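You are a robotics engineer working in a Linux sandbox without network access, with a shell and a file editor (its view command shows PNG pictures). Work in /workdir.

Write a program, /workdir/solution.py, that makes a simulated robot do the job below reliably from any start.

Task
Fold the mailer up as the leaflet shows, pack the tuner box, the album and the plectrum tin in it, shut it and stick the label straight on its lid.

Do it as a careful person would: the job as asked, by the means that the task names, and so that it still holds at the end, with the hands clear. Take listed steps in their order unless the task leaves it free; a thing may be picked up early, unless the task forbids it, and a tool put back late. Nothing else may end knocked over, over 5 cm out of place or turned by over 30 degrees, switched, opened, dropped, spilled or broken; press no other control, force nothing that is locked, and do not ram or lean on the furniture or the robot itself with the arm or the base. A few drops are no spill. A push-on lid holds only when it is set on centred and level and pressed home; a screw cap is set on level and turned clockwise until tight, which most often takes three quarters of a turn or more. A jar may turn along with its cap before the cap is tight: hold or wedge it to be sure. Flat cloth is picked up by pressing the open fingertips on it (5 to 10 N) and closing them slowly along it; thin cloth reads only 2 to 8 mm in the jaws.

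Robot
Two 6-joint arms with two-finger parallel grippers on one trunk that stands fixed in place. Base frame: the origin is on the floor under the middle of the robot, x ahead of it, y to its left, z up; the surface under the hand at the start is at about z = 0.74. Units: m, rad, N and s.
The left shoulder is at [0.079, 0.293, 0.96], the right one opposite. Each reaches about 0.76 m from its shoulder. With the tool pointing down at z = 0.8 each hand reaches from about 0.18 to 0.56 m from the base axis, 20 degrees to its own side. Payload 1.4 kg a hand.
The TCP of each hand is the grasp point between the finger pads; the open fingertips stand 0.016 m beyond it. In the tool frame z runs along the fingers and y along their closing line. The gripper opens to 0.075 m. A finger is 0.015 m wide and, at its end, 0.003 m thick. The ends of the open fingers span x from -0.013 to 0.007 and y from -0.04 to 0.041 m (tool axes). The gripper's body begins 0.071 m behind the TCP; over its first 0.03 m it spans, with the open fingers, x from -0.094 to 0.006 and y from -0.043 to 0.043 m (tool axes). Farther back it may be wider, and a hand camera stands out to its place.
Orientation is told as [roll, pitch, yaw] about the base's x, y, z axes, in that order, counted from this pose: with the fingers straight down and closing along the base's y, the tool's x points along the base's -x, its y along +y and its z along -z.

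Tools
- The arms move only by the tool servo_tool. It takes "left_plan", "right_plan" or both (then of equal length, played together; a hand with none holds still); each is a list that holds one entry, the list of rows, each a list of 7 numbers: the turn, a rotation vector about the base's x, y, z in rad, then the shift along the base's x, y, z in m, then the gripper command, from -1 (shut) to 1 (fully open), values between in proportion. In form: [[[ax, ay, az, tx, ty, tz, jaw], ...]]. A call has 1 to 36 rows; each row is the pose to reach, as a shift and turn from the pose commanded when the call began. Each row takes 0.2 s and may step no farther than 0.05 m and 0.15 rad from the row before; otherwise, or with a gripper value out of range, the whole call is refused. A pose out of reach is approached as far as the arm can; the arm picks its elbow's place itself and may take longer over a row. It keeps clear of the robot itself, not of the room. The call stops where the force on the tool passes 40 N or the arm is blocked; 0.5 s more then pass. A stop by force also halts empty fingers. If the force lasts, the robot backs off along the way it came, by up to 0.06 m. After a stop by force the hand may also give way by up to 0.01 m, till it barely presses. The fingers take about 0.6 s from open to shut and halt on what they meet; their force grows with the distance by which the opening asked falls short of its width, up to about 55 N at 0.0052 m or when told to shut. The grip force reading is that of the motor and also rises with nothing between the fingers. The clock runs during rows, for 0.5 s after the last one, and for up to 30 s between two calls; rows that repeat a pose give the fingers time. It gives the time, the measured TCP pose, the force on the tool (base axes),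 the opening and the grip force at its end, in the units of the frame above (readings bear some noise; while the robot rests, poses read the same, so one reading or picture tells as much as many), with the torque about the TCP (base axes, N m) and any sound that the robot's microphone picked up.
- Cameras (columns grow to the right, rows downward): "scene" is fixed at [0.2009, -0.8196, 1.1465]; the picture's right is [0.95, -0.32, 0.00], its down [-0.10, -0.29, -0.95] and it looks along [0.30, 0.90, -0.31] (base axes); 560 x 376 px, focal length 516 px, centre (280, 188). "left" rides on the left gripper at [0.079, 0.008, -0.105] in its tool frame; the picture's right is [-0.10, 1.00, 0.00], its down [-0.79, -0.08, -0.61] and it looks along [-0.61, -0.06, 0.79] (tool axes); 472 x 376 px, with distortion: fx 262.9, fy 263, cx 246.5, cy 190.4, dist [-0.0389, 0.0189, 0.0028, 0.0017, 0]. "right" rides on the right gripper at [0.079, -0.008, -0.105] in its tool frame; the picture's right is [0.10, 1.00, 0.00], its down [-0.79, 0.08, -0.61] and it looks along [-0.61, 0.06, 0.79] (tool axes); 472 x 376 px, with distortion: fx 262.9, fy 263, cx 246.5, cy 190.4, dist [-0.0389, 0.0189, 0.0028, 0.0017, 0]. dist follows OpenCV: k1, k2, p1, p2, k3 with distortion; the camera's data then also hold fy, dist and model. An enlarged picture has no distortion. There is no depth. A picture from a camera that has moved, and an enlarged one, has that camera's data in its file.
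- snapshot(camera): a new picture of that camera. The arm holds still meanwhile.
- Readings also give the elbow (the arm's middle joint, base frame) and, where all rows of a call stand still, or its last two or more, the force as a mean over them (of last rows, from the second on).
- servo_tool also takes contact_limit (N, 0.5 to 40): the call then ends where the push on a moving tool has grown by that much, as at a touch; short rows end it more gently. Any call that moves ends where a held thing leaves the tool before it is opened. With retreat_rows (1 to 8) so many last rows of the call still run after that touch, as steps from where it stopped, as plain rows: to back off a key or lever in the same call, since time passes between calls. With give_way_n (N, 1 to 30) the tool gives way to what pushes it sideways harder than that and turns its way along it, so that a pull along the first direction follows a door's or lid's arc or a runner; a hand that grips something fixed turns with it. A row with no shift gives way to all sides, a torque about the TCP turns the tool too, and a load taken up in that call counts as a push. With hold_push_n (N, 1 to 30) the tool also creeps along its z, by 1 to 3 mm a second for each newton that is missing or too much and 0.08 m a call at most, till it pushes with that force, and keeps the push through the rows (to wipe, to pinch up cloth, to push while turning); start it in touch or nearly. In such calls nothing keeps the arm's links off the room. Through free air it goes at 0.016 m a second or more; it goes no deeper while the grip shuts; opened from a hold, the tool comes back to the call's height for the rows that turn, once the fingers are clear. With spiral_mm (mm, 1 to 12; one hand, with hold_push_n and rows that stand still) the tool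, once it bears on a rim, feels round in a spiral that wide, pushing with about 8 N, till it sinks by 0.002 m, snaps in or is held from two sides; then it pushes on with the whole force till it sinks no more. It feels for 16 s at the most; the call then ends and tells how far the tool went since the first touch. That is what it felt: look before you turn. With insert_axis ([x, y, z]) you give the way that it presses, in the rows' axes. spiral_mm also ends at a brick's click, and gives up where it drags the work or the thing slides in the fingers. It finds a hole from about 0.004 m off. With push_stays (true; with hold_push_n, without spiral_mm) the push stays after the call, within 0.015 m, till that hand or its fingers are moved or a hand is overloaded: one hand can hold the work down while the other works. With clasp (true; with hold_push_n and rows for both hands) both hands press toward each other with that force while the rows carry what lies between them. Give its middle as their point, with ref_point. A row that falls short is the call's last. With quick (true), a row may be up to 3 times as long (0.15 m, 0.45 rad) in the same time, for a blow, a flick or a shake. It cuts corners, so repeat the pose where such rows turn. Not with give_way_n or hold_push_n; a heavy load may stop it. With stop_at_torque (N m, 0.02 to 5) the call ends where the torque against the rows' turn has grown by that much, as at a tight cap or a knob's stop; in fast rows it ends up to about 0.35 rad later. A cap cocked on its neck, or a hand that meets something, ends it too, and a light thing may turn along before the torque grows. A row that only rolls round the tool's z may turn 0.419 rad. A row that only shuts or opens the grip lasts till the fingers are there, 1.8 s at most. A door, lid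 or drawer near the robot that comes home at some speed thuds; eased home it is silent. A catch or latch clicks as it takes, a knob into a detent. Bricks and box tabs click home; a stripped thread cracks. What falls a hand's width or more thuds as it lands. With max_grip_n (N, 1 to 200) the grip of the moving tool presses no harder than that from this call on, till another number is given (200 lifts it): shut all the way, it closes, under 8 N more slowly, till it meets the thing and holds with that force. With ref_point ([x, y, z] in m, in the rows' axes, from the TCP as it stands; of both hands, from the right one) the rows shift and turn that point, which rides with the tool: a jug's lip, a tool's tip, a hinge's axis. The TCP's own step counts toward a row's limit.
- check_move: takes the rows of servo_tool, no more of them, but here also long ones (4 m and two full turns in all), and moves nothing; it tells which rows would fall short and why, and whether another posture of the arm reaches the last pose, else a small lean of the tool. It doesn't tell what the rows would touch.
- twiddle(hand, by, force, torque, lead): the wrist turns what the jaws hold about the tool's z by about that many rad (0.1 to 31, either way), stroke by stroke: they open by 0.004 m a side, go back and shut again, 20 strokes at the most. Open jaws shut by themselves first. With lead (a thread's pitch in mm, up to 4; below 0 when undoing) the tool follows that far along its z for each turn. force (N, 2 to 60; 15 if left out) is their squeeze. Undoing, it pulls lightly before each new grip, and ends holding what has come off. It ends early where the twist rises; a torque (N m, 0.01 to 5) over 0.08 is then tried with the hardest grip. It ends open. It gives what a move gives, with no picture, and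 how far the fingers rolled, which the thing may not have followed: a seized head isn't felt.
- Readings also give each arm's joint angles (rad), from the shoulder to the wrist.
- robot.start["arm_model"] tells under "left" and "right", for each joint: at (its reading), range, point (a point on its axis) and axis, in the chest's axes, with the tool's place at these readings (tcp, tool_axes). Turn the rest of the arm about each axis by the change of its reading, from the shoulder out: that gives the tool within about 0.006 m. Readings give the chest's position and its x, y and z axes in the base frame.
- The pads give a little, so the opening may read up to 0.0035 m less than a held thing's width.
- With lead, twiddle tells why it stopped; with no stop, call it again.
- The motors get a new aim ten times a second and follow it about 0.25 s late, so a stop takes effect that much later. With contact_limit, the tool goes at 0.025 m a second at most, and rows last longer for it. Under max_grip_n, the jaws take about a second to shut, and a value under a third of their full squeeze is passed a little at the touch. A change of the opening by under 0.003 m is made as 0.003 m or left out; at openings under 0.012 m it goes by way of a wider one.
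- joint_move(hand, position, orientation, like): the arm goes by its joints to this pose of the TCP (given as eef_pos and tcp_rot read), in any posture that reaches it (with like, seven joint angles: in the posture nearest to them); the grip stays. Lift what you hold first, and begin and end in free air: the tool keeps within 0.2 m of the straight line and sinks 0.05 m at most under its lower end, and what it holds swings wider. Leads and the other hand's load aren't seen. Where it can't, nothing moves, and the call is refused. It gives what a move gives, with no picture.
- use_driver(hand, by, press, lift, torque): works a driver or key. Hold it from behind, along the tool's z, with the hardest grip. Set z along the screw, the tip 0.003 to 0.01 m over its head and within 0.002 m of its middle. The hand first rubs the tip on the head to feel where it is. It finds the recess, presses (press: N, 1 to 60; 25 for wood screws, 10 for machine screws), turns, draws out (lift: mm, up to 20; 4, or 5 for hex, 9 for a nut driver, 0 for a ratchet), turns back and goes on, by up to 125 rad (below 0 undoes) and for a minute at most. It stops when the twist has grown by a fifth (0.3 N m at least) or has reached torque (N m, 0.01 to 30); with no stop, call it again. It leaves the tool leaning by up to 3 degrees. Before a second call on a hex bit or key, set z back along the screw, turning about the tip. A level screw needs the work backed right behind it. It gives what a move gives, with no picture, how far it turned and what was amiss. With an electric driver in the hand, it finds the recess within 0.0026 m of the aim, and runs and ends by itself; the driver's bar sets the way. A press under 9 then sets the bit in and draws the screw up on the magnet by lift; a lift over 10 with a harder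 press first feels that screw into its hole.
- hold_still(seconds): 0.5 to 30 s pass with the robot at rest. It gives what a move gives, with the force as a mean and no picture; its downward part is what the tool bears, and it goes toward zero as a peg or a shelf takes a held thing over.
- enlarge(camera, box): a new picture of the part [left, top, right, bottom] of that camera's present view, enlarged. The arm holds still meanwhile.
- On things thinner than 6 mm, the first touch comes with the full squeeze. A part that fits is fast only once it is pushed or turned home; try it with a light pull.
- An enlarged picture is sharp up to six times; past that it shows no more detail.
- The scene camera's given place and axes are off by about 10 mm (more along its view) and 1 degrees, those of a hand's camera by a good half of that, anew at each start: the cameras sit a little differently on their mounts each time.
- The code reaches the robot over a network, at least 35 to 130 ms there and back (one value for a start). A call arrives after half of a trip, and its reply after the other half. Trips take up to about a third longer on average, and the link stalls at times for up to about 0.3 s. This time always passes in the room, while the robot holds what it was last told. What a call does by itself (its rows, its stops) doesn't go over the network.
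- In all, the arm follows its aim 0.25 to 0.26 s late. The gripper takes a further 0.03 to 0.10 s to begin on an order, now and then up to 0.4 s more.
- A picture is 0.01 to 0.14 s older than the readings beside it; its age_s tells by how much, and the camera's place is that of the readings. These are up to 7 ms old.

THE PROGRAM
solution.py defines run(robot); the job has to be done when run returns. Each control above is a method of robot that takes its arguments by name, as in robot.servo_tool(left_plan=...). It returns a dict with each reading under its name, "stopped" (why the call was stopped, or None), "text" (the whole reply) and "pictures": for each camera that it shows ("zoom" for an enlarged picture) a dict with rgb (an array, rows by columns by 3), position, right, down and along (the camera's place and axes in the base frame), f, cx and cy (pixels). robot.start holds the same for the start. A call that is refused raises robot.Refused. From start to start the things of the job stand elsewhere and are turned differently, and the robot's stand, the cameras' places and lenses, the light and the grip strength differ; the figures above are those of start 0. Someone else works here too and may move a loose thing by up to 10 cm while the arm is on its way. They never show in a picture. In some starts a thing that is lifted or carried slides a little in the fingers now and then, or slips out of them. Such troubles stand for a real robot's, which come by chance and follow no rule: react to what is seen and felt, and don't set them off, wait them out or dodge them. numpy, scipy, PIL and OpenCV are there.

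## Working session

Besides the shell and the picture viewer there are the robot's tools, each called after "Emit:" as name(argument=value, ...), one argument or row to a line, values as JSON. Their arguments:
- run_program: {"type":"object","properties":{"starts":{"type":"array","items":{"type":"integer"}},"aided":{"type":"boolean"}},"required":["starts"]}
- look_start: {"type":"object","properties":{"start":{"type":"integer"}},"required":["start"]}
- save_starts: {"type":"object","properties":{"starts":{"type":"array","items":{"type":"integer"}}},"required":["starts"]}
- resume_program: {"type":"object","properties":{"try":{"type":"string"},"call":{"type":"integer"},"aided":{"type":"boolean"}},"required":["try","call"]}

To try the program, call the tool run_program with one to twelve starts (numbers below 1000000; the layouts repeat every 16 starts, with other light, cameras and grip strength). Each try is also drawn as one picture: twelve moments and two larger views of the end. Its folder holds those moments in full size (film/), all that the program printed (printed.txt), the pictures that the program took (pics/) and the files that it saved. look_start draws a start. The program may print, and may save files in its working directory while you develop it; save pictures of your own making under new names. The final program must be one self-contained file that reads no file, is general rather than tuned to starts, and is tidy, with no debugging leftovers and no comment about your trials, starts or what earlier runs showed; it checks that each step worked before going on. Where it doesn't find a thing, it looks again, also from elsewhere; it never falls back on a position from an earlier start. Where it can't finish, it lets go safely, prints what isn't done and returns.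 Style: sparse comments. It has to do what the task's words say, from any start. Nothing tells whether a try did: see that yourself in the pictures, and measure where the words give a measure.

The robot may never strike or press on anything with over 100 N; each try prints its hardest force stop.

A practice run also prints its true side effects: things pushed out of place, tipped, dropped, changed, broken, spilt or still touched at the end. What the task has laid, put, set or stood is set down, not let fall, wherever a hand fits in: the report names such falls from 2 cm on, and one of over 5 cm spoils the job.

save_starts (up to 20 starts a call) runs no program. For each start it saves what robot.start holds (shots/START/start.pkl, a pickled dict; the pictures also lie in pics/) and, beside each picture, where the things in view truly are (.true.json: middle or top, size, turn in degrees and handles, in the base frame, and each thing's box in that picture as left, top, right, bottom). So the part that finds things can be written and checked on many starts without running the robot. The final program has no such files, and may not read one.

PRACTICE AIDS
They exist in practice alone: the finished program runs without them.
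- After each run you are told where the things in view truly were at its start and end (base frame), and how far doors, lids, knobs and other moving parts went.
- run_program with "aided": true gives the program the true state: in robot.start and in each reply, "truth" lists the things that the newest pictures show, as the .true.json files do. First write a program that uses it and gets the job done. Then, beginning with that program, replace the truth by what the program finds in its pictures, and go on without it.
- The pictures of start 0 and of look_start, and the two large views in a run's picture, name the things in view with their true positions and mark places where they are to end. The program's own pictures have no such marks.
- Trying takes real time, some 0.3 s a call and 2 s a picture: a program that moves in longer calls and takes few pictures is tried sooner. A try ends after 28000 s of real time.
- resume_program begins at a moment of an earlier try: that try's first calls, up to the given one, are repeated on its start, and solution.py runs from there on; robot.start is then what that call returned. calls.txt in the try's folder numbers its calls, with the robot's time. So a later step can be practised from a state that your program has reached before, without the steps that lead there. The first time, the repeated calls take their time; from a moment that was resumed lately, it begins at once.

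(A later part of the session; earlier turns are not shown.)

```bash
cd /workdir && cat src/job.py src/dev.py
```

```text
NAME = {1: "l", -1: "r"}


def radians(**angles):
    return {n: a * D for n, a in angles.items()}


class Job(Hands):
    def prise_plan(self, arm, panel, edge, out, roll=44, lean=(0.1, 0), other=None):
        o, choices = self.way(*out), []
        pivot = app(self.frame(panel), [*edge, 0]) - 0.0705 * o
        pivot[2] = TABLE + THICK
        other = self.occupied(self.other(arm)) if other is None else other
        for s in (-1, 1):
            def aim(a, up=0.0):
                leans = [(Y * s, o * np.cos(a * D) + Z * np.sin(a * D), 30), (Z, self.way(*lean, -1), 3)]
                return Aim(pivot + up * Z, [0, -s * 0.0375, 0], leans, 0.075, -(0 if up else HOLD) * Z, self.things(), other, touch=not up)
            choices.append([aim(-2.3, 0.03), aim(-2.3), aim(roll / 2), aim(roll)])
        return Plan(arm, choices, smooth=4)

    def take_edge(self, plan):
        """Stands one finger beyond a flat flap's crease and squeezes the other on its edge."""
        arm, far, offset = plan.arm, plan.aims[0].on, 0.0
        inward = unit(plan.poses[1][:3, :3] @ far * [1, 1, 0])
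        for _ in range(4):
            self.land(arm, shift(self.approach(plan)[1], offset * inward))
            arm.lever = 0.4 * far
            self.move({arm: [Way(push=-HOLD * Z), Way(push=2.5 * inward - HOLD * Z)]}); mshow(self, arm, 'down')
            self.move({arm: Way(opening=0.0)}, hold=3, max_grip_n=10); mshow(self, arm, 'shut')
            if arm.width > 0.063:
                arm.rest()
                return
            offset += 0.003 if arm.width > 0.052 else -0.003
            self.leave_edge(arm)
        raise Failed("a flap's edge was not caught")

    def roll_edge(self, plan):
        """Rolls the hand about the standing finger, which lifts the edge."""
        arm, poses = plan.arm, plan.poses
        on = unit(plan.aims[0].on) * arm.width / 2
        pivot, arm.lever = app(arm.goal, on), 1.2 * on
        turns = [blend(poses[k], poses[k + 1], t)[:3, :3] for k in (1, 2) for t in (0.5, 1)]
        return [Way(pose(R, pivot - R @ on)) for R in turns]

    def leave_edge(self, arm):
        self.move({arm: Way(opening=0.075, push=NO_PUSH)}, max_grip_n=200)
        arm.lever = np.zeros(3)
        arm.rest()
        self.move({arm: Way(shift(arm.goal, 0.03 * Z))})

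    def prise(self, arm, panel, edge, out):
        """Gives a flat flap a first bend, so that a finger fits under it."""
        plan = self.prise_plan(arm, panel, edge, out)
        for _ in range(3):
            self.take_edge(plan)
            self.move({arm: self.roll_edge(plan)}, hold=3); mshow(self, arm, 'roll')
            held = arm.width > 0.052
            self.leave_edge(arm)
            if held:
                self.angles[panel] = 17 * D
                return
        raise Failed("a flap could not be lifted")

    def hook(self, panel, edge, out, s, opening, keys, lean=(0.1, 0), other=NOTHING):
        """Aims for one finger that takes a raised flap by its edge and swings it up.

        A key is (hinge angles, how far the tip is past the edge, force along the flap, force across it, undercut)."""
        o, lean, aims = self.way(*out), self.way(*lean, -1), []
        for angles, depth, along, across, undercut in keys:
            T = self.frame(panel, **angles)
            face = o * np.cos(undercut * D) - Z * np.sin(undercut * D)
            by_tip = face @ T[:3, :3] @ [*out, 0] < 0
            at = app(T, [*(np.array(edge) - depth * by_tip * np.array(out)), 0])
            on = [0, s * opening / 2, -depth * (not by_tip)]
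            leans = [(Y * s, face, ramp(T[2, 2], [0.3, 0.9], [8, 20])), (Z, lean, 4)]
            if not aims:
                aims = [Aim(at + 0.009 * o + up * Z, on, leans, opening, things=self.things(), other=other, touch=not up) for up in (0.035, 0)]
            aims.append(Aim(at, on, leans, opening, T[:3, :3] @ [*(-along * np.array(out)), across], self.things([panel], **angles), other))
        return aims

    def pinch(self, panel, place, along, s, angles, opening=0.0, back=0.0, push=NO_PUSH, on=0, skip=(), firm=25, other=NOTHING, dip=0.0):
        """The aim for fingers astride a flap, pointing along it or dipping under it."""
        T = self.frame(panel, **angles)
        z = T[:3, :3] @ unit([*along, 0])
        z, normal = z * np.cos(dip) - T[:3, 2] * np.sin(dip), T[:3, 2] * np.cos(dip) + z * np.sin(dip)
        at = app(T, [*place, MID * (1 - abs(on)) - 0.02 * np.sin(dip)]) - back * z
        return Aim(at, [0, -on * s * opening / 2, 0], [(Y * s, normal, 25), (Z, z, firm)], opening, push, self.things([panel, *skip], **angles), other)

    def front_plan(self):
        arm, choices, v = self.left, [], 0.05
        now = self.angles["front"] / D
        for s in (-1, 1):
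            keys = [(radians(front=a), ramp(a, [now, 32], [0.0625 * np.sin(now * D) + 0.001, 0.011]), ramp(a, [25, 60], [6.5, 1]), ramp(a, [now, 20], [0.5, 4.5]), 16)
                    for a in (now, 12, 20, 32, 46, 60, 74)]
            aims = self.hook("front", (-0.129, v), (-1, 0), s, 0.04, keys)
            grasp = ("front", (-0.1, v), (1, -0.62), -s)
            aims.append(self.pinch(*grasp, radians(front=78), 0.04, push=self.way(1, 0, 0.15) * 4, on=1))
            aims.append(self.pinch(*grasp, radians(front=78)))
            aims += [self.pinch(*grasp, radians(front=a), push=-8 * Z) for a in (95, 110, 125, 137, 149)]
            choices.append(aims)
        return Plan(arm, choices, smooth=5)

    def front_ear_plan(self, arm, first=NOTHING, last=NOTHING):
        k, ear = arm.side, "fear_" + NAME[arm.side]
        grasp = (ear, (-0.099, k * 0.146), (1, 0), -k)
        now, front = self.angles[ear] / D, min(self.angles["front"] / D, 88)
        aims = [self.pinch(*grasp, {}, 0.035, back) for back in (0.05, 0.0)]
        aims += [self.pinch(*grasp, radians(**{ear: a}, front=front), other=first) for a in (now, 20, 45, 70, 92, 112, 132, 152)]
        aims.append(self.pinch(*grasp, radians(**{ear: 92}, front=front), 0.02, 0.05))
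        return Plan(arm, [aims], smooth=1)

    def slip_under(self, under, length):
        """The aims that bring a fingertip down on the table and along it to where `under` has it."""
        under.at[2] = TABLE
        back = -length * unit(under.leans[1][1] * [1, 1, 0])
        return [Aim(under.at + back + up * Z, under.on, under.leans, under.opening, things=self.things(), touch=not up) for up in (0.035, 0)] + [under]

    def side_grip(self, panel, k, s, angles, place, slant, opening, force=(0, 0), dip=0, on=0):
        """The aim for fingers astride a flap of the back wall or lid; force is (along the back wall, across it)."""
        push = self.frame("back", **angles)[:3, :3] @ [-force[0], 0, force[1]]
        along = (np.sin(slant * D), -k * np.cos(slant * D))
        return self.pinch(panel, (place[0], k * place[1]), along, s, angles, opening, push=push, on=on, firm=6 if opening else 20, dip=dip * D)

    def back_plan(self, arm):
        """Slides a finger under a lid wing, swings lid and back wall up, takes the wing and bends them over."""
        k, wing, choices = arm.side, "wing_" + NAME[arm.side], []
        for s in (-1, 1):
            def aim(a, place, slant, dip=0, opening=0.024, force=(0, 2.5), bent=8, on=1):
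                return self.side_grip(wing, k, s, radians(back=a, lid=min(a, 2), **{wing: bent}), place, slant, opening, force, dip, on)
            aims = self.slip_under(aim(0, (0.187, 0.107), 30, 36, 0.05, (0, 0), 0), 0.06)
            aims += [aim(*key) for key in ((14, (0.187, 0.106), 30, 28, 0.045), (23, (0.185, 0.105), 28, 18, 0.035), (35, (0.182, 0.105), 20, 10, 0.03),
                                           (48, (0.18, 0.106), 5, 3), (65, (0.178, 0.109), -18), (85, (0.176, 0.113), -32), (105, (0.176, 0.116), -32))]
            aims += [aim(a, (0.176, 0.118), -32, 0, 0.0, (ramp(a, [105, 145], [7, 3]), 2.2), ramp(a, [105, 145], [3, -12]), 0) for a in (105, 118, 130, 138, 144)]
            aims.append(aim(90, (0.176, 0.118), -32, 0, 0.0, (0, 0), 0, 0))
            choices.append(aims)
        return Plan(arm, choices, smooth=4)

    def back_ear_plan(self, arm):
        """Pushes a back ear round with the shut fingertips."""
        k, ear = arm.side, "bear_" + NAME[arm.side]
        now, aims = self.angles[ear] / D, []
        for a, away, up in ((now, 0.014, 0.03), (now, 0.014, 0), (now, 0, 0), *[(a, 0, 0) for a in (15, 30, 50, 75, 100, 120, 138, 155) if a > now + 10]):
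            angles = radians(**{ear: a})
            T = self.frame(ear, **angles)
            n, out = T[:3, 2], k * T[:3, 1]
            leans = [(Z, unit(0.15 * n - Z - self.way(0, k) * ramp(a, [15, 100], [0.9, 0.2])), 5), (X, self.way(-1, 0), ramp(a, [15, 75], [3, 0.3]))]
            aims.append(Aim(app(T, [0.1, k * 0.146, -0.005 - away]) + up * unit(Z + out), leans=leans, push=n * 1.6 * (not away),
                            things=self.things(**angles), touch=not away, room=0.008))
        return Plan(arm, [aims], smooth=3)

    def side_plan(self, arm, other):
        k, n, choices = arm.side, NAME[arm.side], []
        outer, top, inner, u = "outer_" + n, "top_" + n, "inner_" + n, -0.01
        now = (self.angles[top] + self.angles[inner]) / D

        def shape(a, b):
            bent = min((b - now) * 0.55, 90)
            return radians(**{outer: a, top: bent, inner: b - bent})
        for s in (-1, 1):
            keys = [(shape(a, now + min(a, 14)), 0.011, ramp(a, [20, 50], [2.5, 0]), ramp(a, [0, 8], [0.5, 1.6]), ramp(a, [0, 40], [22, 14]))
                    for a in (0, 7, 18, 32, 46, 60, 75, 90)]
            keys += [(shape(90, b), ramp(b, [30, 90], [0.012, 0.022]), 0, 3.5, ramp(b, [30, 90], [12, 0])) for b in (48, 65, 80, 95)]
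            aims = self.hook(inner, (u, k * 0.24), (0, k), s, 0.04, keys, other=other)
            o, lean = self.way(0, k), self.way(0.2, 0, -1)
            for b, opening, force in ((97, 0.008, 3.5), (97, 0.058, 3.5), (115, None, 4), (135, None, 4), (155, None, 3), (170, None, 0), (180, 0.0, 0)):
                T = self.frame(inner, **shape(90, b))
                at = app(T, [u, k * 0.22, 0])
                opening = (self.spot(0, k * 0.1105) - at) @ o if opening is None else opening
                aims.append(Aim(at, [0, -s * max(opening, 0.01 * (b > 170)) / 2, 0], [(Y * s, o, 25), (Z, lean, 4)], opening, -force * Z,
                                self.things([outer, top, inner, "fear_" + n, "bear_" + n], **shape(90, b)), other))
            choices.append(aims)
        return Plan(arm, choices, smooth=5)


import pickle, base64, zlib, copy
np.set_printoptions(suppress=True,linewidth=200)
_f=[]
def log(*a):
    if not _f: _f.append(open('log.txt','w'))
    _f[0].write(' '.join(map(str,a))+'\n'); _f[0].flush()
SHORT={'front wall':'front','back wall':'back','lid':'lid','tuck flap':'tuck'}
for _s in ('left','right'):
    for _a,_b in (('outer wall','outer'),('wall top','top'),('inner wall','inner'),('front ear','fear'),('back ear','bear'),('lid wing','wing'),('wing','wing')):
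        SHORT[_s+' '+_a]=_b+'_'+_s[0]
def tangles(truth):
    d={SHORT.get(t['name'][7:],t['name'][7:]):t['now'] for t in truth or [] if 'now' in t}; n={t['name']:t for t in truth or []}
    if 'back' not in d and 'lid' in d and 'mailer' in n:
        p=app(inv(truthM(truth)),n['mailer lid']['centre']); d['back']=round(np.arctan2(p[2]-MID,p[0]-0.0665)/D-d['lid']*0.507,1)
    return d
def truthM(t):
    t={x['name']:x for x in t}; m=t['mailer']
    return pose(rv(Z*(m['yaw']+90)*D),[*m['centre'][:2],0.74])
class Tap:
    def __init__(s,robot,n=0): s.r=robot; s.n=n; s.start=robot.start; s.Refused=robot.Refused; s.truth=robot.start.get('truth'); s.b=None; s.keep=True; s.time=0
    def __getattr__(s,k):
        f=getattr(s.r,k)
        def g(**kw):
            r=f(**kw); s.n+=1
            s.truth=r.get('truth',s.truth); s.time=r.get('time_s',s.time)
            if r.get('stopped'): log('  !! call',s.n,'stopped:',str(r['stopped'])[:150])
            for l in r['text'].split('\n'):
                if any(w in l.lower() for w in('sound','heard','click','thud','out of reach')) and k!='check_move': log('  !! call',s.n,l[:200])
            if r.get('pictures') and s.keep and k in('snapshot','enlarge'):
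                pickle.dump(dict(n=s.n,kw=kw,pic=next(iter(r['pictures'].values())),truth=r.get('truth'),state=state_of(s.b) if s.b else None),open('shot%04d.pkl'%s.n,'wb'))
            return r
        return g
def plain(o):
    if isinstance(o,View): return ('View',{k:(v.name if k=='arm' and v else v) for k,v in o.__dict__.items() if k not in('rgb','im','yellow','blocked')})
    if isinstance(o,dict) and any(isinstance(v,Block) for v in o.values()): return ('Blocks',{k:v.__dict__ for k,v in o.items()})
    return o
def state_of(b):
    d={k:plain(v) for k,v in b.__dict__.items() if k not in('robot','arms','left','right','reply','sights')}
    d['reply']={k:v for k,v in b.reply.items() if k not in('pictures','truth')}
    d['arms']={h:dict(a.__dict__,chain=a.chain.__dict__) for h,a in b.arms.items()}
    d['n']=getattr(b.robot,'n',0)
    return copy.deepcopy(d)
def restore(d,robot=None,cls=None):
    cls=cls or globals().get('Job',World)
    b=cls.__new__(cls); b.__dict__.update(d); b.arms={}
    for h,x in d['arms'].items():
        a=Arm.__new__(Arm); a.lever=np.zeros(3); a.__dict__.update(x); a.chain=Chain.__new__(Chain); a.chain.__dict__.update(x['chain']); b.arms[h]=a
    b.left,b.right=b.arms['left'],b.arms['right']
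    for k,v in d.items():
        if isinstance(v,tuple) and v and isinstance(v[0],str) and v[0]=='View':
            w=View.__new__(View); w.__dict__.update(v[1]); w.arm=b.arms.get(w.arm); setattr(b,k,w)
        if isinstance(v,tuple) and v and isinstance(v[0],str) and v[0]=='Blocks': setattr(b,k,{n:Block(**x) for n,x in v[1].items()})
    for n in PANELS: b.angles.setdefault(n,0.0)
    if robot is not None: b.robot=Tap(robot,d['n']); b.robot.b=b
    return b
def begin(robot):
    if 'STATE' in globals(): return restore(pickle.loads(zlib.decompress(base64.b64decode(STATE))),robot)
    t=Tap(robot); t.b=globals().get('Job',World)(t); return t.b
def save(b,name):
    pickle.dump(state_of(b),open(name+'.state','wb')); log('== saved',name,'call',b.robot.n,'t',b.robot.time)
def tshow(b,tag=''):
    t=b.robot.truth or []
    log('   ',b.robot.n,tag,changed(b),*[(x['centre'],x['yaw'],x['tilt']) for x in t if x['name']=='mailer'])
_last={}
def changed(b):
    t=tangles(b.robot.truth); d={k:v for k,v in t.items() if abs(v-_last.get(k,0))>0.9}; _last.update(d); return d
def mshow(b,a,tag=''):
    M=b.M; f=lambda T:(app(inv(M),T[:3,3])*1000).round(1)
    log(b.robot.n,tag,a.name[0],'goal',f(a.goal),'at',f(a.at),'rot',(M[:3,:3].T@logr(a.at[:3,:3]@a.goal[:3,:3].T)/D).round(1),'F',(M[:3,:3].T@a.force).round(1),'w',a.width,changed(b))
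def zoom(b,P,w=0.2,tag=''):
    v=b.scene_zoom([app(b.M,P)],w/3); tshow(b,tag); return v

def gauge(b,truth=None):
    """ties truth to the robot's frame"""
    b.G=b.M@inv(truthM(truth or b.robot.truth)); cheat(b,b.robot.start.get('truth') or []); cheat(b)
def cheat(b,truth=None):
    truth=b.robot.truth if truth is None else truth
    for t in truth:
        T=b.G@pose(rv(Z*t.get('yaw',0)*D),[*t.get('centre',[0,0])[:2],TABLE])
        if t['name']=='mailer': b.M=b.G@truthM(truth)
        if t['name'] in('tuner box','album','plectrum tin'): b.items[t['name']]=Block(T,t['size'])
        if t['name']=='label' and not len(b.fixed):
            if (T[0,1]<0): T=T@pose(rv(Z*np.pi),[0,0,0])
            b.fixed=np.vstack([Block(T@pose(np.eye(3),[0,0.026,0]),[0.12,0.118,0.075]).points(),Block(T@pose(np.eye(3),[0,0,0.073]),[0.076,0.114,0.002]).points()]); b.label=T
    b.angles.update({k:v*D for k,v in tangles(truth).items()})
def peek(b,P=(0.02,0,0.07),w=0.75,tag=''):
    zoom(b,P,w,tag); cheat(b)

_send=Body.send; _t=[]
def _traced(b,rows,**o):
    r=_send(b,rows,**o)
    if not _t: _t.append(open('trace.txt','w'))
    if b.M is not None:
        f=lambda T:(app(inv(b.M),T[:3,3])*1000).round(1); g=lambda v:(b.M[:3,:3].T@v).round(1)
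        for h in rows:
            a=b.arms[h]; print(b.robot.n,h[0],'goal',f(a.goal),'at',f(a.at),'cmd',f(a.cmd),'push',g(a.push),'F',g(a.force),'w',a.width,'q',(a.q/D).round(1),{k:v for k,v in tangles(b.robot.truth).items() if abs(v)>0.7},file=_t[0],flush=True)
    return r
Body.send=_traced

def steps(b,p,keys,tag,**o):
    for k in keys:
        ok=b.follow(p,k if isinstance(k,(list,range)) else [k],**o); mshow(b,p.arm,(tag,k))
        if not ok: raise Failed(tag)
```

```bash
cd /workdir && cat src/vision.py src/world.py
```

```text
THICK = 0.003
MID = THICK / 2
TABLE = 0.74


def mirrored(half):
    return half + [(u, -v) for u, v in half[::-1]]


def blank_panels():
    """name: (parent, hinge point, hinge axis, outline) of the flat blank, in mm; u runs to the lid, v left."""
    P = {
        "floor": (None, (0, 0), (1, 0), mirrored([(-66.5, 108), (66.5, 108)])),
        "front": ("floor", (-66.5, 0), (0, 1), mirrored([(-119, 3), (-123, 9), (-129, 10.5), (-129, 105), (-66.5, 105)])),
        "back": ("floor", (66.5, 0), (0, -1), mirrored([(66.5, 105), (129.5, 105)])),
        "lid": ("back", (129.5, 0), (0, -1), mirrored([(129.5, 97), (259, 97)])),
        "tuck": ("lid", (259, 0), (0, -1), mirrored([(259, 92), (301, 91.5), (308.5, 89.5), (314, 84), (316, 77)])),
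    }
    ear = [(68.5, 105), (68.5, 160), (71, 165), (76, 167), (107, 167), (125.5, 144), (127.5, 105)]
    wing = [(132.5, 97), (137, 112), (149, 127), (165, 140), (185, 150), (233, 150), (251, 97)]
    for s, n in ((1, "l"), (-1, "r")):
        def side(points, k=1):
            return [(k * u, s * v) for u, v in points]
        P["outer_" + n] = ("floor", (0, 108 * s), (s, 0), side([(-66.5, 108), (-66.5, 171.2), (66.5, 171.2), (66.5, 108)]))
        P["top_" + n] = ("outer_" + n, (0, 171.2 * s), (s, 0), side([(-63, 171.2), (-63, 178), (63, 178), (63, 171.2)]))
        P["inner_" + n] = ("top_" + n, (0, 178 * s), (s, 0), side([(-62, 178), (-60.5, 240), (60.5, 240), (62, 178)]))
        P["fear_" + n] = ("front", (-98, 105 * s), (s, 0), side(ear, -1))
        P["bear_" + n] = ("back", (98, 105 * s), (s, 0), side(ear))
        P["wing_" + n] = ("lid", (193, 97 * s), (s, 0), side(wing))
    return {n: (p, np.array([*h, MID * 1000]) / 1000, unit([*a, 0]), np.array(o) / 1000) for n, (p, h, a, o) in P.items()}


PANELS = blank_panels()
SLOTS = [np.array([(a * 19.3, b * 99.5), (a * 47.7, b * 99.5), (a * 47.7, b * 104), (a * 19.3, b * 104)]) / 1000
         for a in (-1, 1) for b in (-1, 1)]


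def panel_poses(angles):
    out = {}
    for n, (parent, point, axis, _) in PANELS.items():
        out[n] = np.eye(4) if parent is None else out[parent] @ turn(axis, point, angles.get(n, 0.0))
    return out


def inside(poly, pts):
    a, b = poly[:, None], np.roll(poly, -1, 0)[:, None]
    x, y = pts[None, :, 0], pts[None, :, 1]
    cross = (a[..., 1] > y) != (b[..., 1] > y)
    at = a[..., 0] + (y - a[..., 1]) * (b[..., 0] - a[..., 0]) / (b[..., 1] - a[..., 1] + 1e-12)
    return (cross & (x < at)).sum(0) % 2 == 1


def cut_edges(step=0.005):
    """Points along the cut edges: panel, place, direction along the edge, direction away from the card."""
    rows = []
    loops = [(n, p[3], 1) for n, p in PANELS.items()] + [("floor", s, -1) for s in SLOTS]
    for n, poly, sense in loops:
        for a, b in zip(poly, np.roll(poly, -1, 0)):
            t = unit(b - a)
            out = np.array([t[1], -t[0]])
            out = out * sense * (-1 if inside(poly, ((a + b) / 2 + 1e-4 * out)[None])[0] else 1)
            k = max(1, round(np.linalg.norm(b - a) / step))
            pts = a + (b - a) * ((np.arange(k) + 0.5) / k)[:, None]
            if sense > 0:
                pts = pts[~np.any([inside(p[3], pts + 0.0006 * out) for p in PANELS.values()], 0)]
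            rows += [(n, [*p, MID], [*t, 0], [*out, 0]) for p in pts]
    return [np.array(c) for c in zip(*rows)]


EDGE_PANEL, EDGE_AT, EDGE_ALONG, EDGE_OUT = cut_edges()


class View:
    """A picture with its camera; T is the camera's pose as the robot reports it."""

    def __init__(self, pic):
        self.rgb = np.asarray(pic["rgb"])
        U, _, V = np.linalg.svd(np.array([pic["right"], pic["down"], pic["along"]]).T)
        self.T = pose(U @ V, pic["position"])
        self.f = np.array([pic["f"], pic.get("fy", pic["f"])])
        self.c = np.array([pic["cx"], pic["cy"]]) - 0.5
        self.dist = np.array(pic.get("dist", [0.0] * 5), float)
        self.size = np.array(self.rgb.shape[1::-1])
        im = cv2.GaussianBlur(self.rgb.astype(np.float32), (0, 0), 0.6)
        self.im = im
        self.yellow = np.minimum(im[..., 0], im[..., 1] * 1.25) - 1.6 * im[..., 2]
        self.blocked = np.zeros(self.rgb.shape[:2], np.uint8)

    def project(self, Q):
        """Pixels of points given in the camera's frame."""
        p = Q[..., :2] / np.maximum(Q[..., 2:], 1e-3)
        x, y = p[..., 0], p[..., 1]
        k1, k2, p1, p2, _ = self.dist
        r = np.minimum(x * x + y * y, 2.5)
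        g = 1 + k1 * r + k2 * r * r
        p = np.stack([x * g + 2 * p1 * x * y + p2 * (r + 2 * x * x), y * g + p1 * (r + 2 * y * y) + 2 * p2 * x * y], -1)
        return p * self.f + self.c

    def rays(self, px):
        K = np.array([[self.f[0], 0, self.c[0]], [0, self.f[1], self.c[1]], [0, 0, 1]])
        p = cv2.undistortPoints(np.asarray(px, float).reshape(-1, 1, 2), K, self.dist).reshape(-1, 2)
        return np.c_[p, np.ones(len(p))]

    def sample(self, im, px):
        px = np.asarray(px, np.float32)
        grid = px if px.ndim == 3 else px[None]
        out = cv2.remap(im, grid[..., 0], grid[..., 1], cv2.INTER_LINEAR, borderMode=cv2.BORDER_REPLICATE)
        return out if px.ndim == 3 else out[0]

    def free(self, px, margin=3):
        ok = np.all((px > margin) & (px < self.size - 1 - margin), -1)
        return ok & (self.sample(self.blocked, np.clip(px, -9, 999)) == 0)


def visible_edges(view, C, angles):
    """Edge points of the faces turned to a camera, for C = the mailer's pose in that camera's frame."""
    poses = {n: C @ T for n, T in panel_poses(angles).items()}
    at = EDGE_AT.copy()
    Q, keep = np.zeros_like(at), np.ones(len(at), bool)
    along, out = np.zeros_like(at), np.zeros_like(at)
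    for n, T in poses.items():
        m = EDGE_PANEL == n
        eye = inv(T)[:3, 3]
        at[m, 2] += MID * np.sign(eye[2] - MID)
        Q[m], along[m], out[m] = app(T, at[m]), EDGE_ALONG[m] @ T[:3, :3].T, EDGE_OUT[m] @ T[:3, :3].T
        keep[m] = abs(eye[2] - MID) > 0.12 * np.linalg.norm(Q[m], axis=1)
    px = view.project(Q)
    keep &= (Q[:, 2] > 0.03) & view.free(px)
    for n, T in poses.items():
        eye, q = inv(T)[:3, 3], app(inv(T), Q)
        t = (MID - eye[2]) / (q[:, 2] - eye[2] + 1e-12)
        hit = (t > 0) & ((1 - t) * np.linalg.norm(Q, axis=1) > 0.002) & (EDGE_PANEL != n)
        keep &= ~(hit & inside(PANELS[n][3], (eye + t[:, None] * (q - eye))[:, :2]))
    t = view.project(Q + 1e-4 * along) - px
    normal = np.c_[t[:, 1], -t[:, 0]] / (np.linalg.norm(t, axis=1)[:, None] + 1e-12)
    normal *= np.sign(np.sum(normal * (view.project(Q + 1e-4 * out) - px), 1))[:, None]
    return EDGE_PANEL[keep], at[keep], px[keep], normal[keep]


def find_steps(view, px, normal, reach):
    """Along each normal, the nearest clear step from card to something else."""
    s = np.arange(-reach - 2, reach + 2.01, 0.5)
    line = px[:, None] + s[None, :, None] * normal[:, None]
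    y = view.sample(view.yellow, line)
    drop = (y[:, :-4] - y[:, 4:]) / (np.maximum(y[:, :-4], 0) + 25) * (y[:, :-4] > 12)
    slope = (y[:, :-4] - y[:, 4:]) * (drop > 0.2) * view.free(line[:, 2:-2], 1)
    s = s[2:-2]
    k = np.clip(np.argmax(slope * np.exp(-0.5 * (s / (0.6 * reach)) ** 2), 1), 1, len(s) - 2)
    i = np.arange(len(px))
    for _ in range(3):
        k = np.clip(k + (slope[i, k + 1] > slope[i, k]) - (slope[i, k - 1] > slope[i, k]), 1, len(s) - 2)
    a, b, c = slope[i, k - 1], slope[i, k], slope[i, k + 1]
    sub = np.clip(0.25 * (c - a) / np.maximum(2 * b - a - c, 1e-6), -0.5, 0.5)
    return px + (s[k] + sub)[:, None] * normal, b > 0


def nudge(T, x):
    return T @ pose(rv(x[3:6]), x[:3])


def place_edges(names, at, angles):
    poses, P = panel_poses(angles), np.zeros_like(at)
    for n in set(names):
        P[names == n] = app(poses[n], at[names == n])
    return P


def fit_view(view, C0, angles, reaches=(24, 14, 8, 5, 3), sigma=(0.02, 0.08)):
    """The mailer's pose in one camera's frame, its covariance and the share of edges found."""
    x, scale = np.zeros(6), np.repeat(sigma, 3)
    for reach in reaches:
        names, at, px, normal = visible_edges(view, nudge(C0, x), angles)
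        if len(px) < 30:
            return C0, np.diag(scale ** 2), 0.0
        seen, ok = find_steps(view, px, normal, reach)
        P, seen, normal = place_edges(names[ok], at[ok], angles), seen[ok], normal[ok]

        def res(x):
            return np.r_[np.sum((view.project(app(nudge(C0, x), P)) - seen) * normal, 1), x / scale]
        r = least_squares(res, x, loss="cauchy", f_scale=reach / 5, x_scale=scale, max_nfev=15)
        x = r.x
    return nudge(C0, x), 4 * np.linalg.inv(r.jac.T @ r.jac + np.diag(scale ** -2.0)), np.sum(np.abs(r.fun[:-6]) < 1) / len(px)


def card_mask(view):
    r, g, b = np.moveaxis(view.im, 2, 0)
    warm = (r > 60) & (r > 0.9 * g) & (g > 0.55 * r) & (b < 0.8 * g) & (view.blocked == 0)
    if warm.sum() < 500:
        return warm, warm
    ratio = np.clip(b / (g + 1), 0, 1)
    cut = cv2.threshold((ratio[warm] * 255).astype(np.uint8), 0, 1, cv2.THRESH_OTSU)[0] / 255
    card = warm & (ratio < np.clip(cut, 0.3, 0.52))
    return card, warm & ~card


def find_blank(view, step=0.004):
    """Coarse pose of the flat blank on the table, by matching its shape against the yellow."""
    x, y = np.meshgrid(np.arange(-0.1, 1.05, step), np.arange(-0.7, 0.6, step), indexing="ij")
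    Q = app(inv(view.T), np.stack([x, y, 0 * x + TABLE + THICK], -1))
    px = view.project(Q)
    card, table = card_mask(view)
    seen = view.free(px) & (Q[..., 2] > 0.05) & (np.linalg.norm(Q[..., :2], axis=-1) < 1.3 * Q[..., 2])
    votes = (view.sample(card.astype(np.float32) - table, px) * seen).astype(np.float32)
    n, best = int(0.34 / step), (-np.inf, None)
    for yaw in np.arange(-60, 61, 3) * D:
        R, shape = rv(Z * yaw), np.zeros((2 * n + 1, 2 * n + 1), np.float32)
        for p in PANELS.values():
            cv2.fillPoly(shape, [np.round(((p[3] @ R[:2, :2].T)[:, ::-1] / step + n) * 16).astype(np.int32)], 1, shift=4)
        score = cv2.matchTemplate(votes, shape, cv2.TM_CCORR)
        i, j = np.unravel_index(score.argmax(), score.shape)
        if score[i, j] > best[0]:
            best = score[i, j], pose(R, [x[i + n, 0], y[0, j + n], TABLE])
    return best[1]


FINGER_OUTLINE = np.array([[5.6, 18.5, -54], [5.3, 7.8, -27.7], [5, 3.3, -0.6], [5, 0.5, 0], [-7.3, 0.5, 0], [-32.7, 1.2, -30]]) / 1000


def finger_edges(view, camera, width, reach):
    """The fingers' silhouettes: model points, where they are seen and the normals there."""
    P, along = [], []
    for s in (-1, 1):
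        W = (FINGER_OUTLINE + [0, width / 2, 0]) * [1, s, 1]
        for a, b, n in zip(W, W[1:], (10, 12, 2, 4, 14)):
            P.append(a + (b - a) * ((np.arange(n) + 0.5) / n)[:, None])
            along.append(np.tile(unit(b - a) * s, (n, 1)))
    P, along, C = np.vstack(P), np.vstack(along), inv(camera)
    px = view.project(app(C, P))
    t = view.project(app(C, P + 1e-4 * along)) - px
    normal = np.c_[-t[:, 1], t[:, 0]] / np.linalg.norm(t, axis=1)[:, None]
    s = np.arange(-reach - 1.5, reach + 1.51, 0.5)
    y = view.sample(view.im.mean(2), px[:, None] + s[None, :, None] * normal[:, None])
    slope = y[:, 4:] - y[:, :-4]
    slope, s = slope * (slope > 0.25 * y[:, 4:]), s[2:-2]
    i, k = np.arange(len(px)), np.clip(slope.argmax(1), 1, len(s) - 2)
    a, b, c = slope[i, k - 1], slope[i, k], slope[i, k + 1]
    sub = np.clip(0.25 * (c - a) / np.maximum(2 * b - a - c, 1e-6), -0.5, 0.5)
    return P[b > 8], (px + (s[k] + sub)[:, None] * normal)[b > 8], normal[b > 8]


MOUNT_SIGMA = np.array([0.0035, 0.0035, 0.006, 0.007, 0.007, 0.007])


def fit_mount(views):
    """The hand camera's mount error, from where the open fingers appear in its pictures."""
    x = np.zeros(6)
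    for reach in (16, 10, 5, 3, 2):
        found = [(v, *finger_edges(v, nudge(v.on_hand, x), v.width, reach)) for v in views]

        def res(x):
            e = [np.sum((v.project(app(inv(nudge(v.on_hand, x)), P)) - seen) * n, 1) for v, P, seen, n in found]
            return np.r_[np.concatenate(e) * 2 / np.sqrt(len(views)), x / MOUNT_SIGMA]
        x = least_squares(res, x, loss="cauchy", f_scale=reach / 2.5, x_scale=MOUNT_SIGMA).x
    return x


def block(view, solids, grow=4):
    """Marks the pixels that these convex pieces hide."""
    mask = np.zeros_like(view.blocked)
    for S in solids:
        Q = app(inv(view.T), S)
        Q = Q[Q[:, 2] > 0.02]
        if len(Q) > 2:
            cv2.fillConvexPoly(mask, cv2.convexHull(np.clip(view.project(Q), -3000, 3000).astype(np.int32)), 1)
    view.blocked |= cv2.dilate(mask, np.ones((2 * grow + 1,) * 2, np.uint8))


class Failed(Exception):
    """A step could not be done."""


STAND = np.array(slab(-0.12, 0.15, -0.42, 0.42, 0.835) + slab(-0.12, 0.15, -0.42, 0.42, 0.895))


class World(Body):
    """The robot with its cameras and what it knows of the mailer."""

    def __init__(self, robot):
        super().__init__(robot)
        self.M = None  # the mailer's floor on the table
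        self.angles = dict.fromkeys(PANELS, 0.0)
        self.scene_fix = np.zeros(6)
        self.scene = None

    def picture(self, camera, box=None):
        r = self.robot.snapshot(camera=camera) if box is None else self.robot.enlarge(camera=camera, box=box)
        view = View(next(iter(r["pictures"].values())))
        view.arm = self.arms.get(camera)
        view.nominal = view.T
        if view.arm:
            view.on_hand, view.width = inv(view.arm.reported) @ view.T, view.arm.width
            view.q = view.arm.q - view.arm.zero
        self.place_view(view)
        return view

    def place_view(self, view):
        arm = view.arm
        view.T = arm.chain.fk(view.q + arm.zero) @ nudge(view.on_hand, arm.mount) if arm else nudge(view.nominal, self.scene_fix)
        view.blocked[:] = 0
        for a in self.arms.values():
            hand, links = a.solids()
            block(view, hand[:-2] if a is arm else hand + links, 5)
        if not arm:
            block(view, [STAND])

    def scene_zoom(self, points, margin=0.02):
        """An enlarged scene picture that takes in these points."""
        full = self.scene
        Q = app(inv(nudge(full.nominal, self.scene_fix)), np.array(points))
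        px = full.project(Q)
        half = np.ptp(px, axis=0) / 2 + margin / Q[:, 2].mean() * full.f[0]
        half = min(max(np.max(half / full.size), 0.085), 0.5) * full.size
        mid = np.clip((px.max(0) + px.min(0)) / 2, half, full.size - half)
        if half[0] > 0.45 * full.size[0]:
            return self.picture("scene")
        return self.picture("scene", [int(v) for v in (*(mid - half), *(mid + half))])

    def corners(self, names=PANELS):
        poses = panel_poses(self.angles)
        return np.vstack([app(self.M @ poses[n], np.c_[PANELS[n][3], np.full(len(PANELS[n][3]), MID)]) for n in names])

    def calibrate(self, sights):
        """Joint zero errors of both arms and the blank's place, from hand pictures of the flat blank."""
        M0 = self.M

        def unpack(x):
            return nudge(M0, [x[0], x[1], x[2], 0, 0, x[3]]), {self.left: x[4:10], self.right: x[10:16]}

        weights = []
        for view, C, cov in sights:
            tip = app(inv(C) @ inv(view.on_hand), [0, 0, -0.1])
            G = np.block([[np.eye(3), np.cross(np.eye(3), tip)], [np.zeros((3, 3)), np.eye(3)]])
            noise = G @ np.diag([0.0008] * 3 + [0.003] * 3) ** 2 @ G.T
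            weights.append(np.linalg.cholesky(np.linalg.inv(cov + noise)).T)
        scale = np.r_[0.05, 0.05, 0.001, 0.2, [0.025] * 12, [0.004] * 6]

        def mount(arm, x):
            turned = x[16:19] if arm is self.left else x[19:22]
            m = arm.mount + np.r_[0, 0, 0, turned]
            m[:3] -= np.cross(turned, [0, 0, 0.13])
            return m

        def res(x):
            M, zero = unpack(x)
            e = []
            for (view, C, _), W in zip(sights, weights):
                T = view.arm.chain.fk(view.q + zero[view.arm]) @ nudge(view.on_hand, mount(view.arm, x))
                E = inv(C) @ inv(T) @ M
                e.append(W @ np.r_[E[:3, 3], logr(E[:3, :3])])
            return np.r_[np.concatenate(e), x / scale]
        r = least_squares(res, np.zeros(22), loss="soft_l1", x_scale=scale)
        self.M, zero = unpack(r.x)
        return zero, {a: mount(a, r.x) for a in zero}, np.median(np.abs(r.fun[:-22]))

    def survey(self):
        """Finds the blank and calibrates the arms and cameras on it."""
        L, R = self.left, self.right
        self.scene = self.picture("scene")
        self.move({a: Way(self.home(a), 0.075) for a in (L, R)})
        sights, views = [], {L: [], R: []}
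        for a in (R, L):
            self.move({a: Way(tool([-0.25, -0.25 * a.side, -1], [-1, 0.35 * a.side, 0], [0.35, 0.04 * a.side, 0.93]))})
            views[a].append(self.picture(a.name))
            view = views[a][0]
            a.mount = fit_mount(views[a])
            self.place_view(view)
            C, cov, share = fit_view(view, inv(view.T) @ find_blank(view), {})
            if share > 0.4:
                sights.append((view, C, cov))
            self.move({a: Way(self.home(a))})
        if not sights:
            raise Failed("the blank was not found")
        M = sights[0][0].T @ sights[0][1]
        self.M = pose(rv(Z * np.arctan2(M[1, 0], M[0, 0])), [*M[:2, 3], TABLE])
        for a in (R, L):
            s = a.side
            for z, x, p in (([0.1, -0.2, -1], [-1, 0.1, 0], [0.03, 0.10, 0.10]), ([0.3, -0.3, -1], [-0.1, 1, 0], [0.0, -0.03, 0.10]),
                            ([0.5, -0.6, -1], [0.4, 1, 0], [0.1, 0.02, 0.13]), ([0, -0.7, -1], [-1, 0.2, 0], [0.06, 0.03, 0.10]),
                            ([-0.1, 0.1, -1], [-0.5, -1, 0], [0.0, 0.16, 0.11])):
                flip = [1, s, 1]
                place = app(self.M, np.multiply(p, flip))
                place[:2] = max(place[0], 0.33), s * max(s * place[1], -0.05)
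                T = tool(np.multiply(z, flip), np.multiply(x, flip), place)
                if a.chain.ik(T, margin=0.08)[1] > 1e-3:
                    continue
                self.move({a: Way(T)})
                view = self.picture(a.name)
                views[a].append(view)
                C, cov, share = fit_view(view, inv(view.T) @ self.M, {})
                if share < 0.5:
                    C, cov, share = fit_view(view, inv(view.T) @ find_blank(view), {})
                if share > 0.45:
                    sights.append((view, C, cov))
            self.move({a: Way(self.home(a))})
            a.mount = fit_mount(views[a])
        self.sights = sights
        zero, mount, self.misfit = self.calibrate(sights)
        for a in (L, R):
            a.zero, a.mount = zero[a], mount[a]
            a.read(self.reply)
            a.rest()
        self.calibrate_scene()
        self.shares = len(sights)

    def calibrate_scene(self):
        view = self.scene_zoom(self.corners(), 0.04)
        best = (0, None)
        for C0 in (inv(view.T) @ self.M, inv(view.T) @ find_blank(view)):
            C, _, share = fit_view(view, C0, {}, sigma=(0.03, 0.03))
            best = max(best, (share, C), key=lambda b: b[0])
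        self.scene_share = best[0]
        if best[0] > 0.3:
            E = inv(view.nominal) @ self.M @ inv(best[1])
            self.scene_fix = np.r_[E[:3, 3], logr(E[:3, :3])]

    def home(self, a):
        return tool([0, 0, -1], [-1, 0.3 * a.side, 0], [0.33, 0.27 * a.side, 0.95])
```

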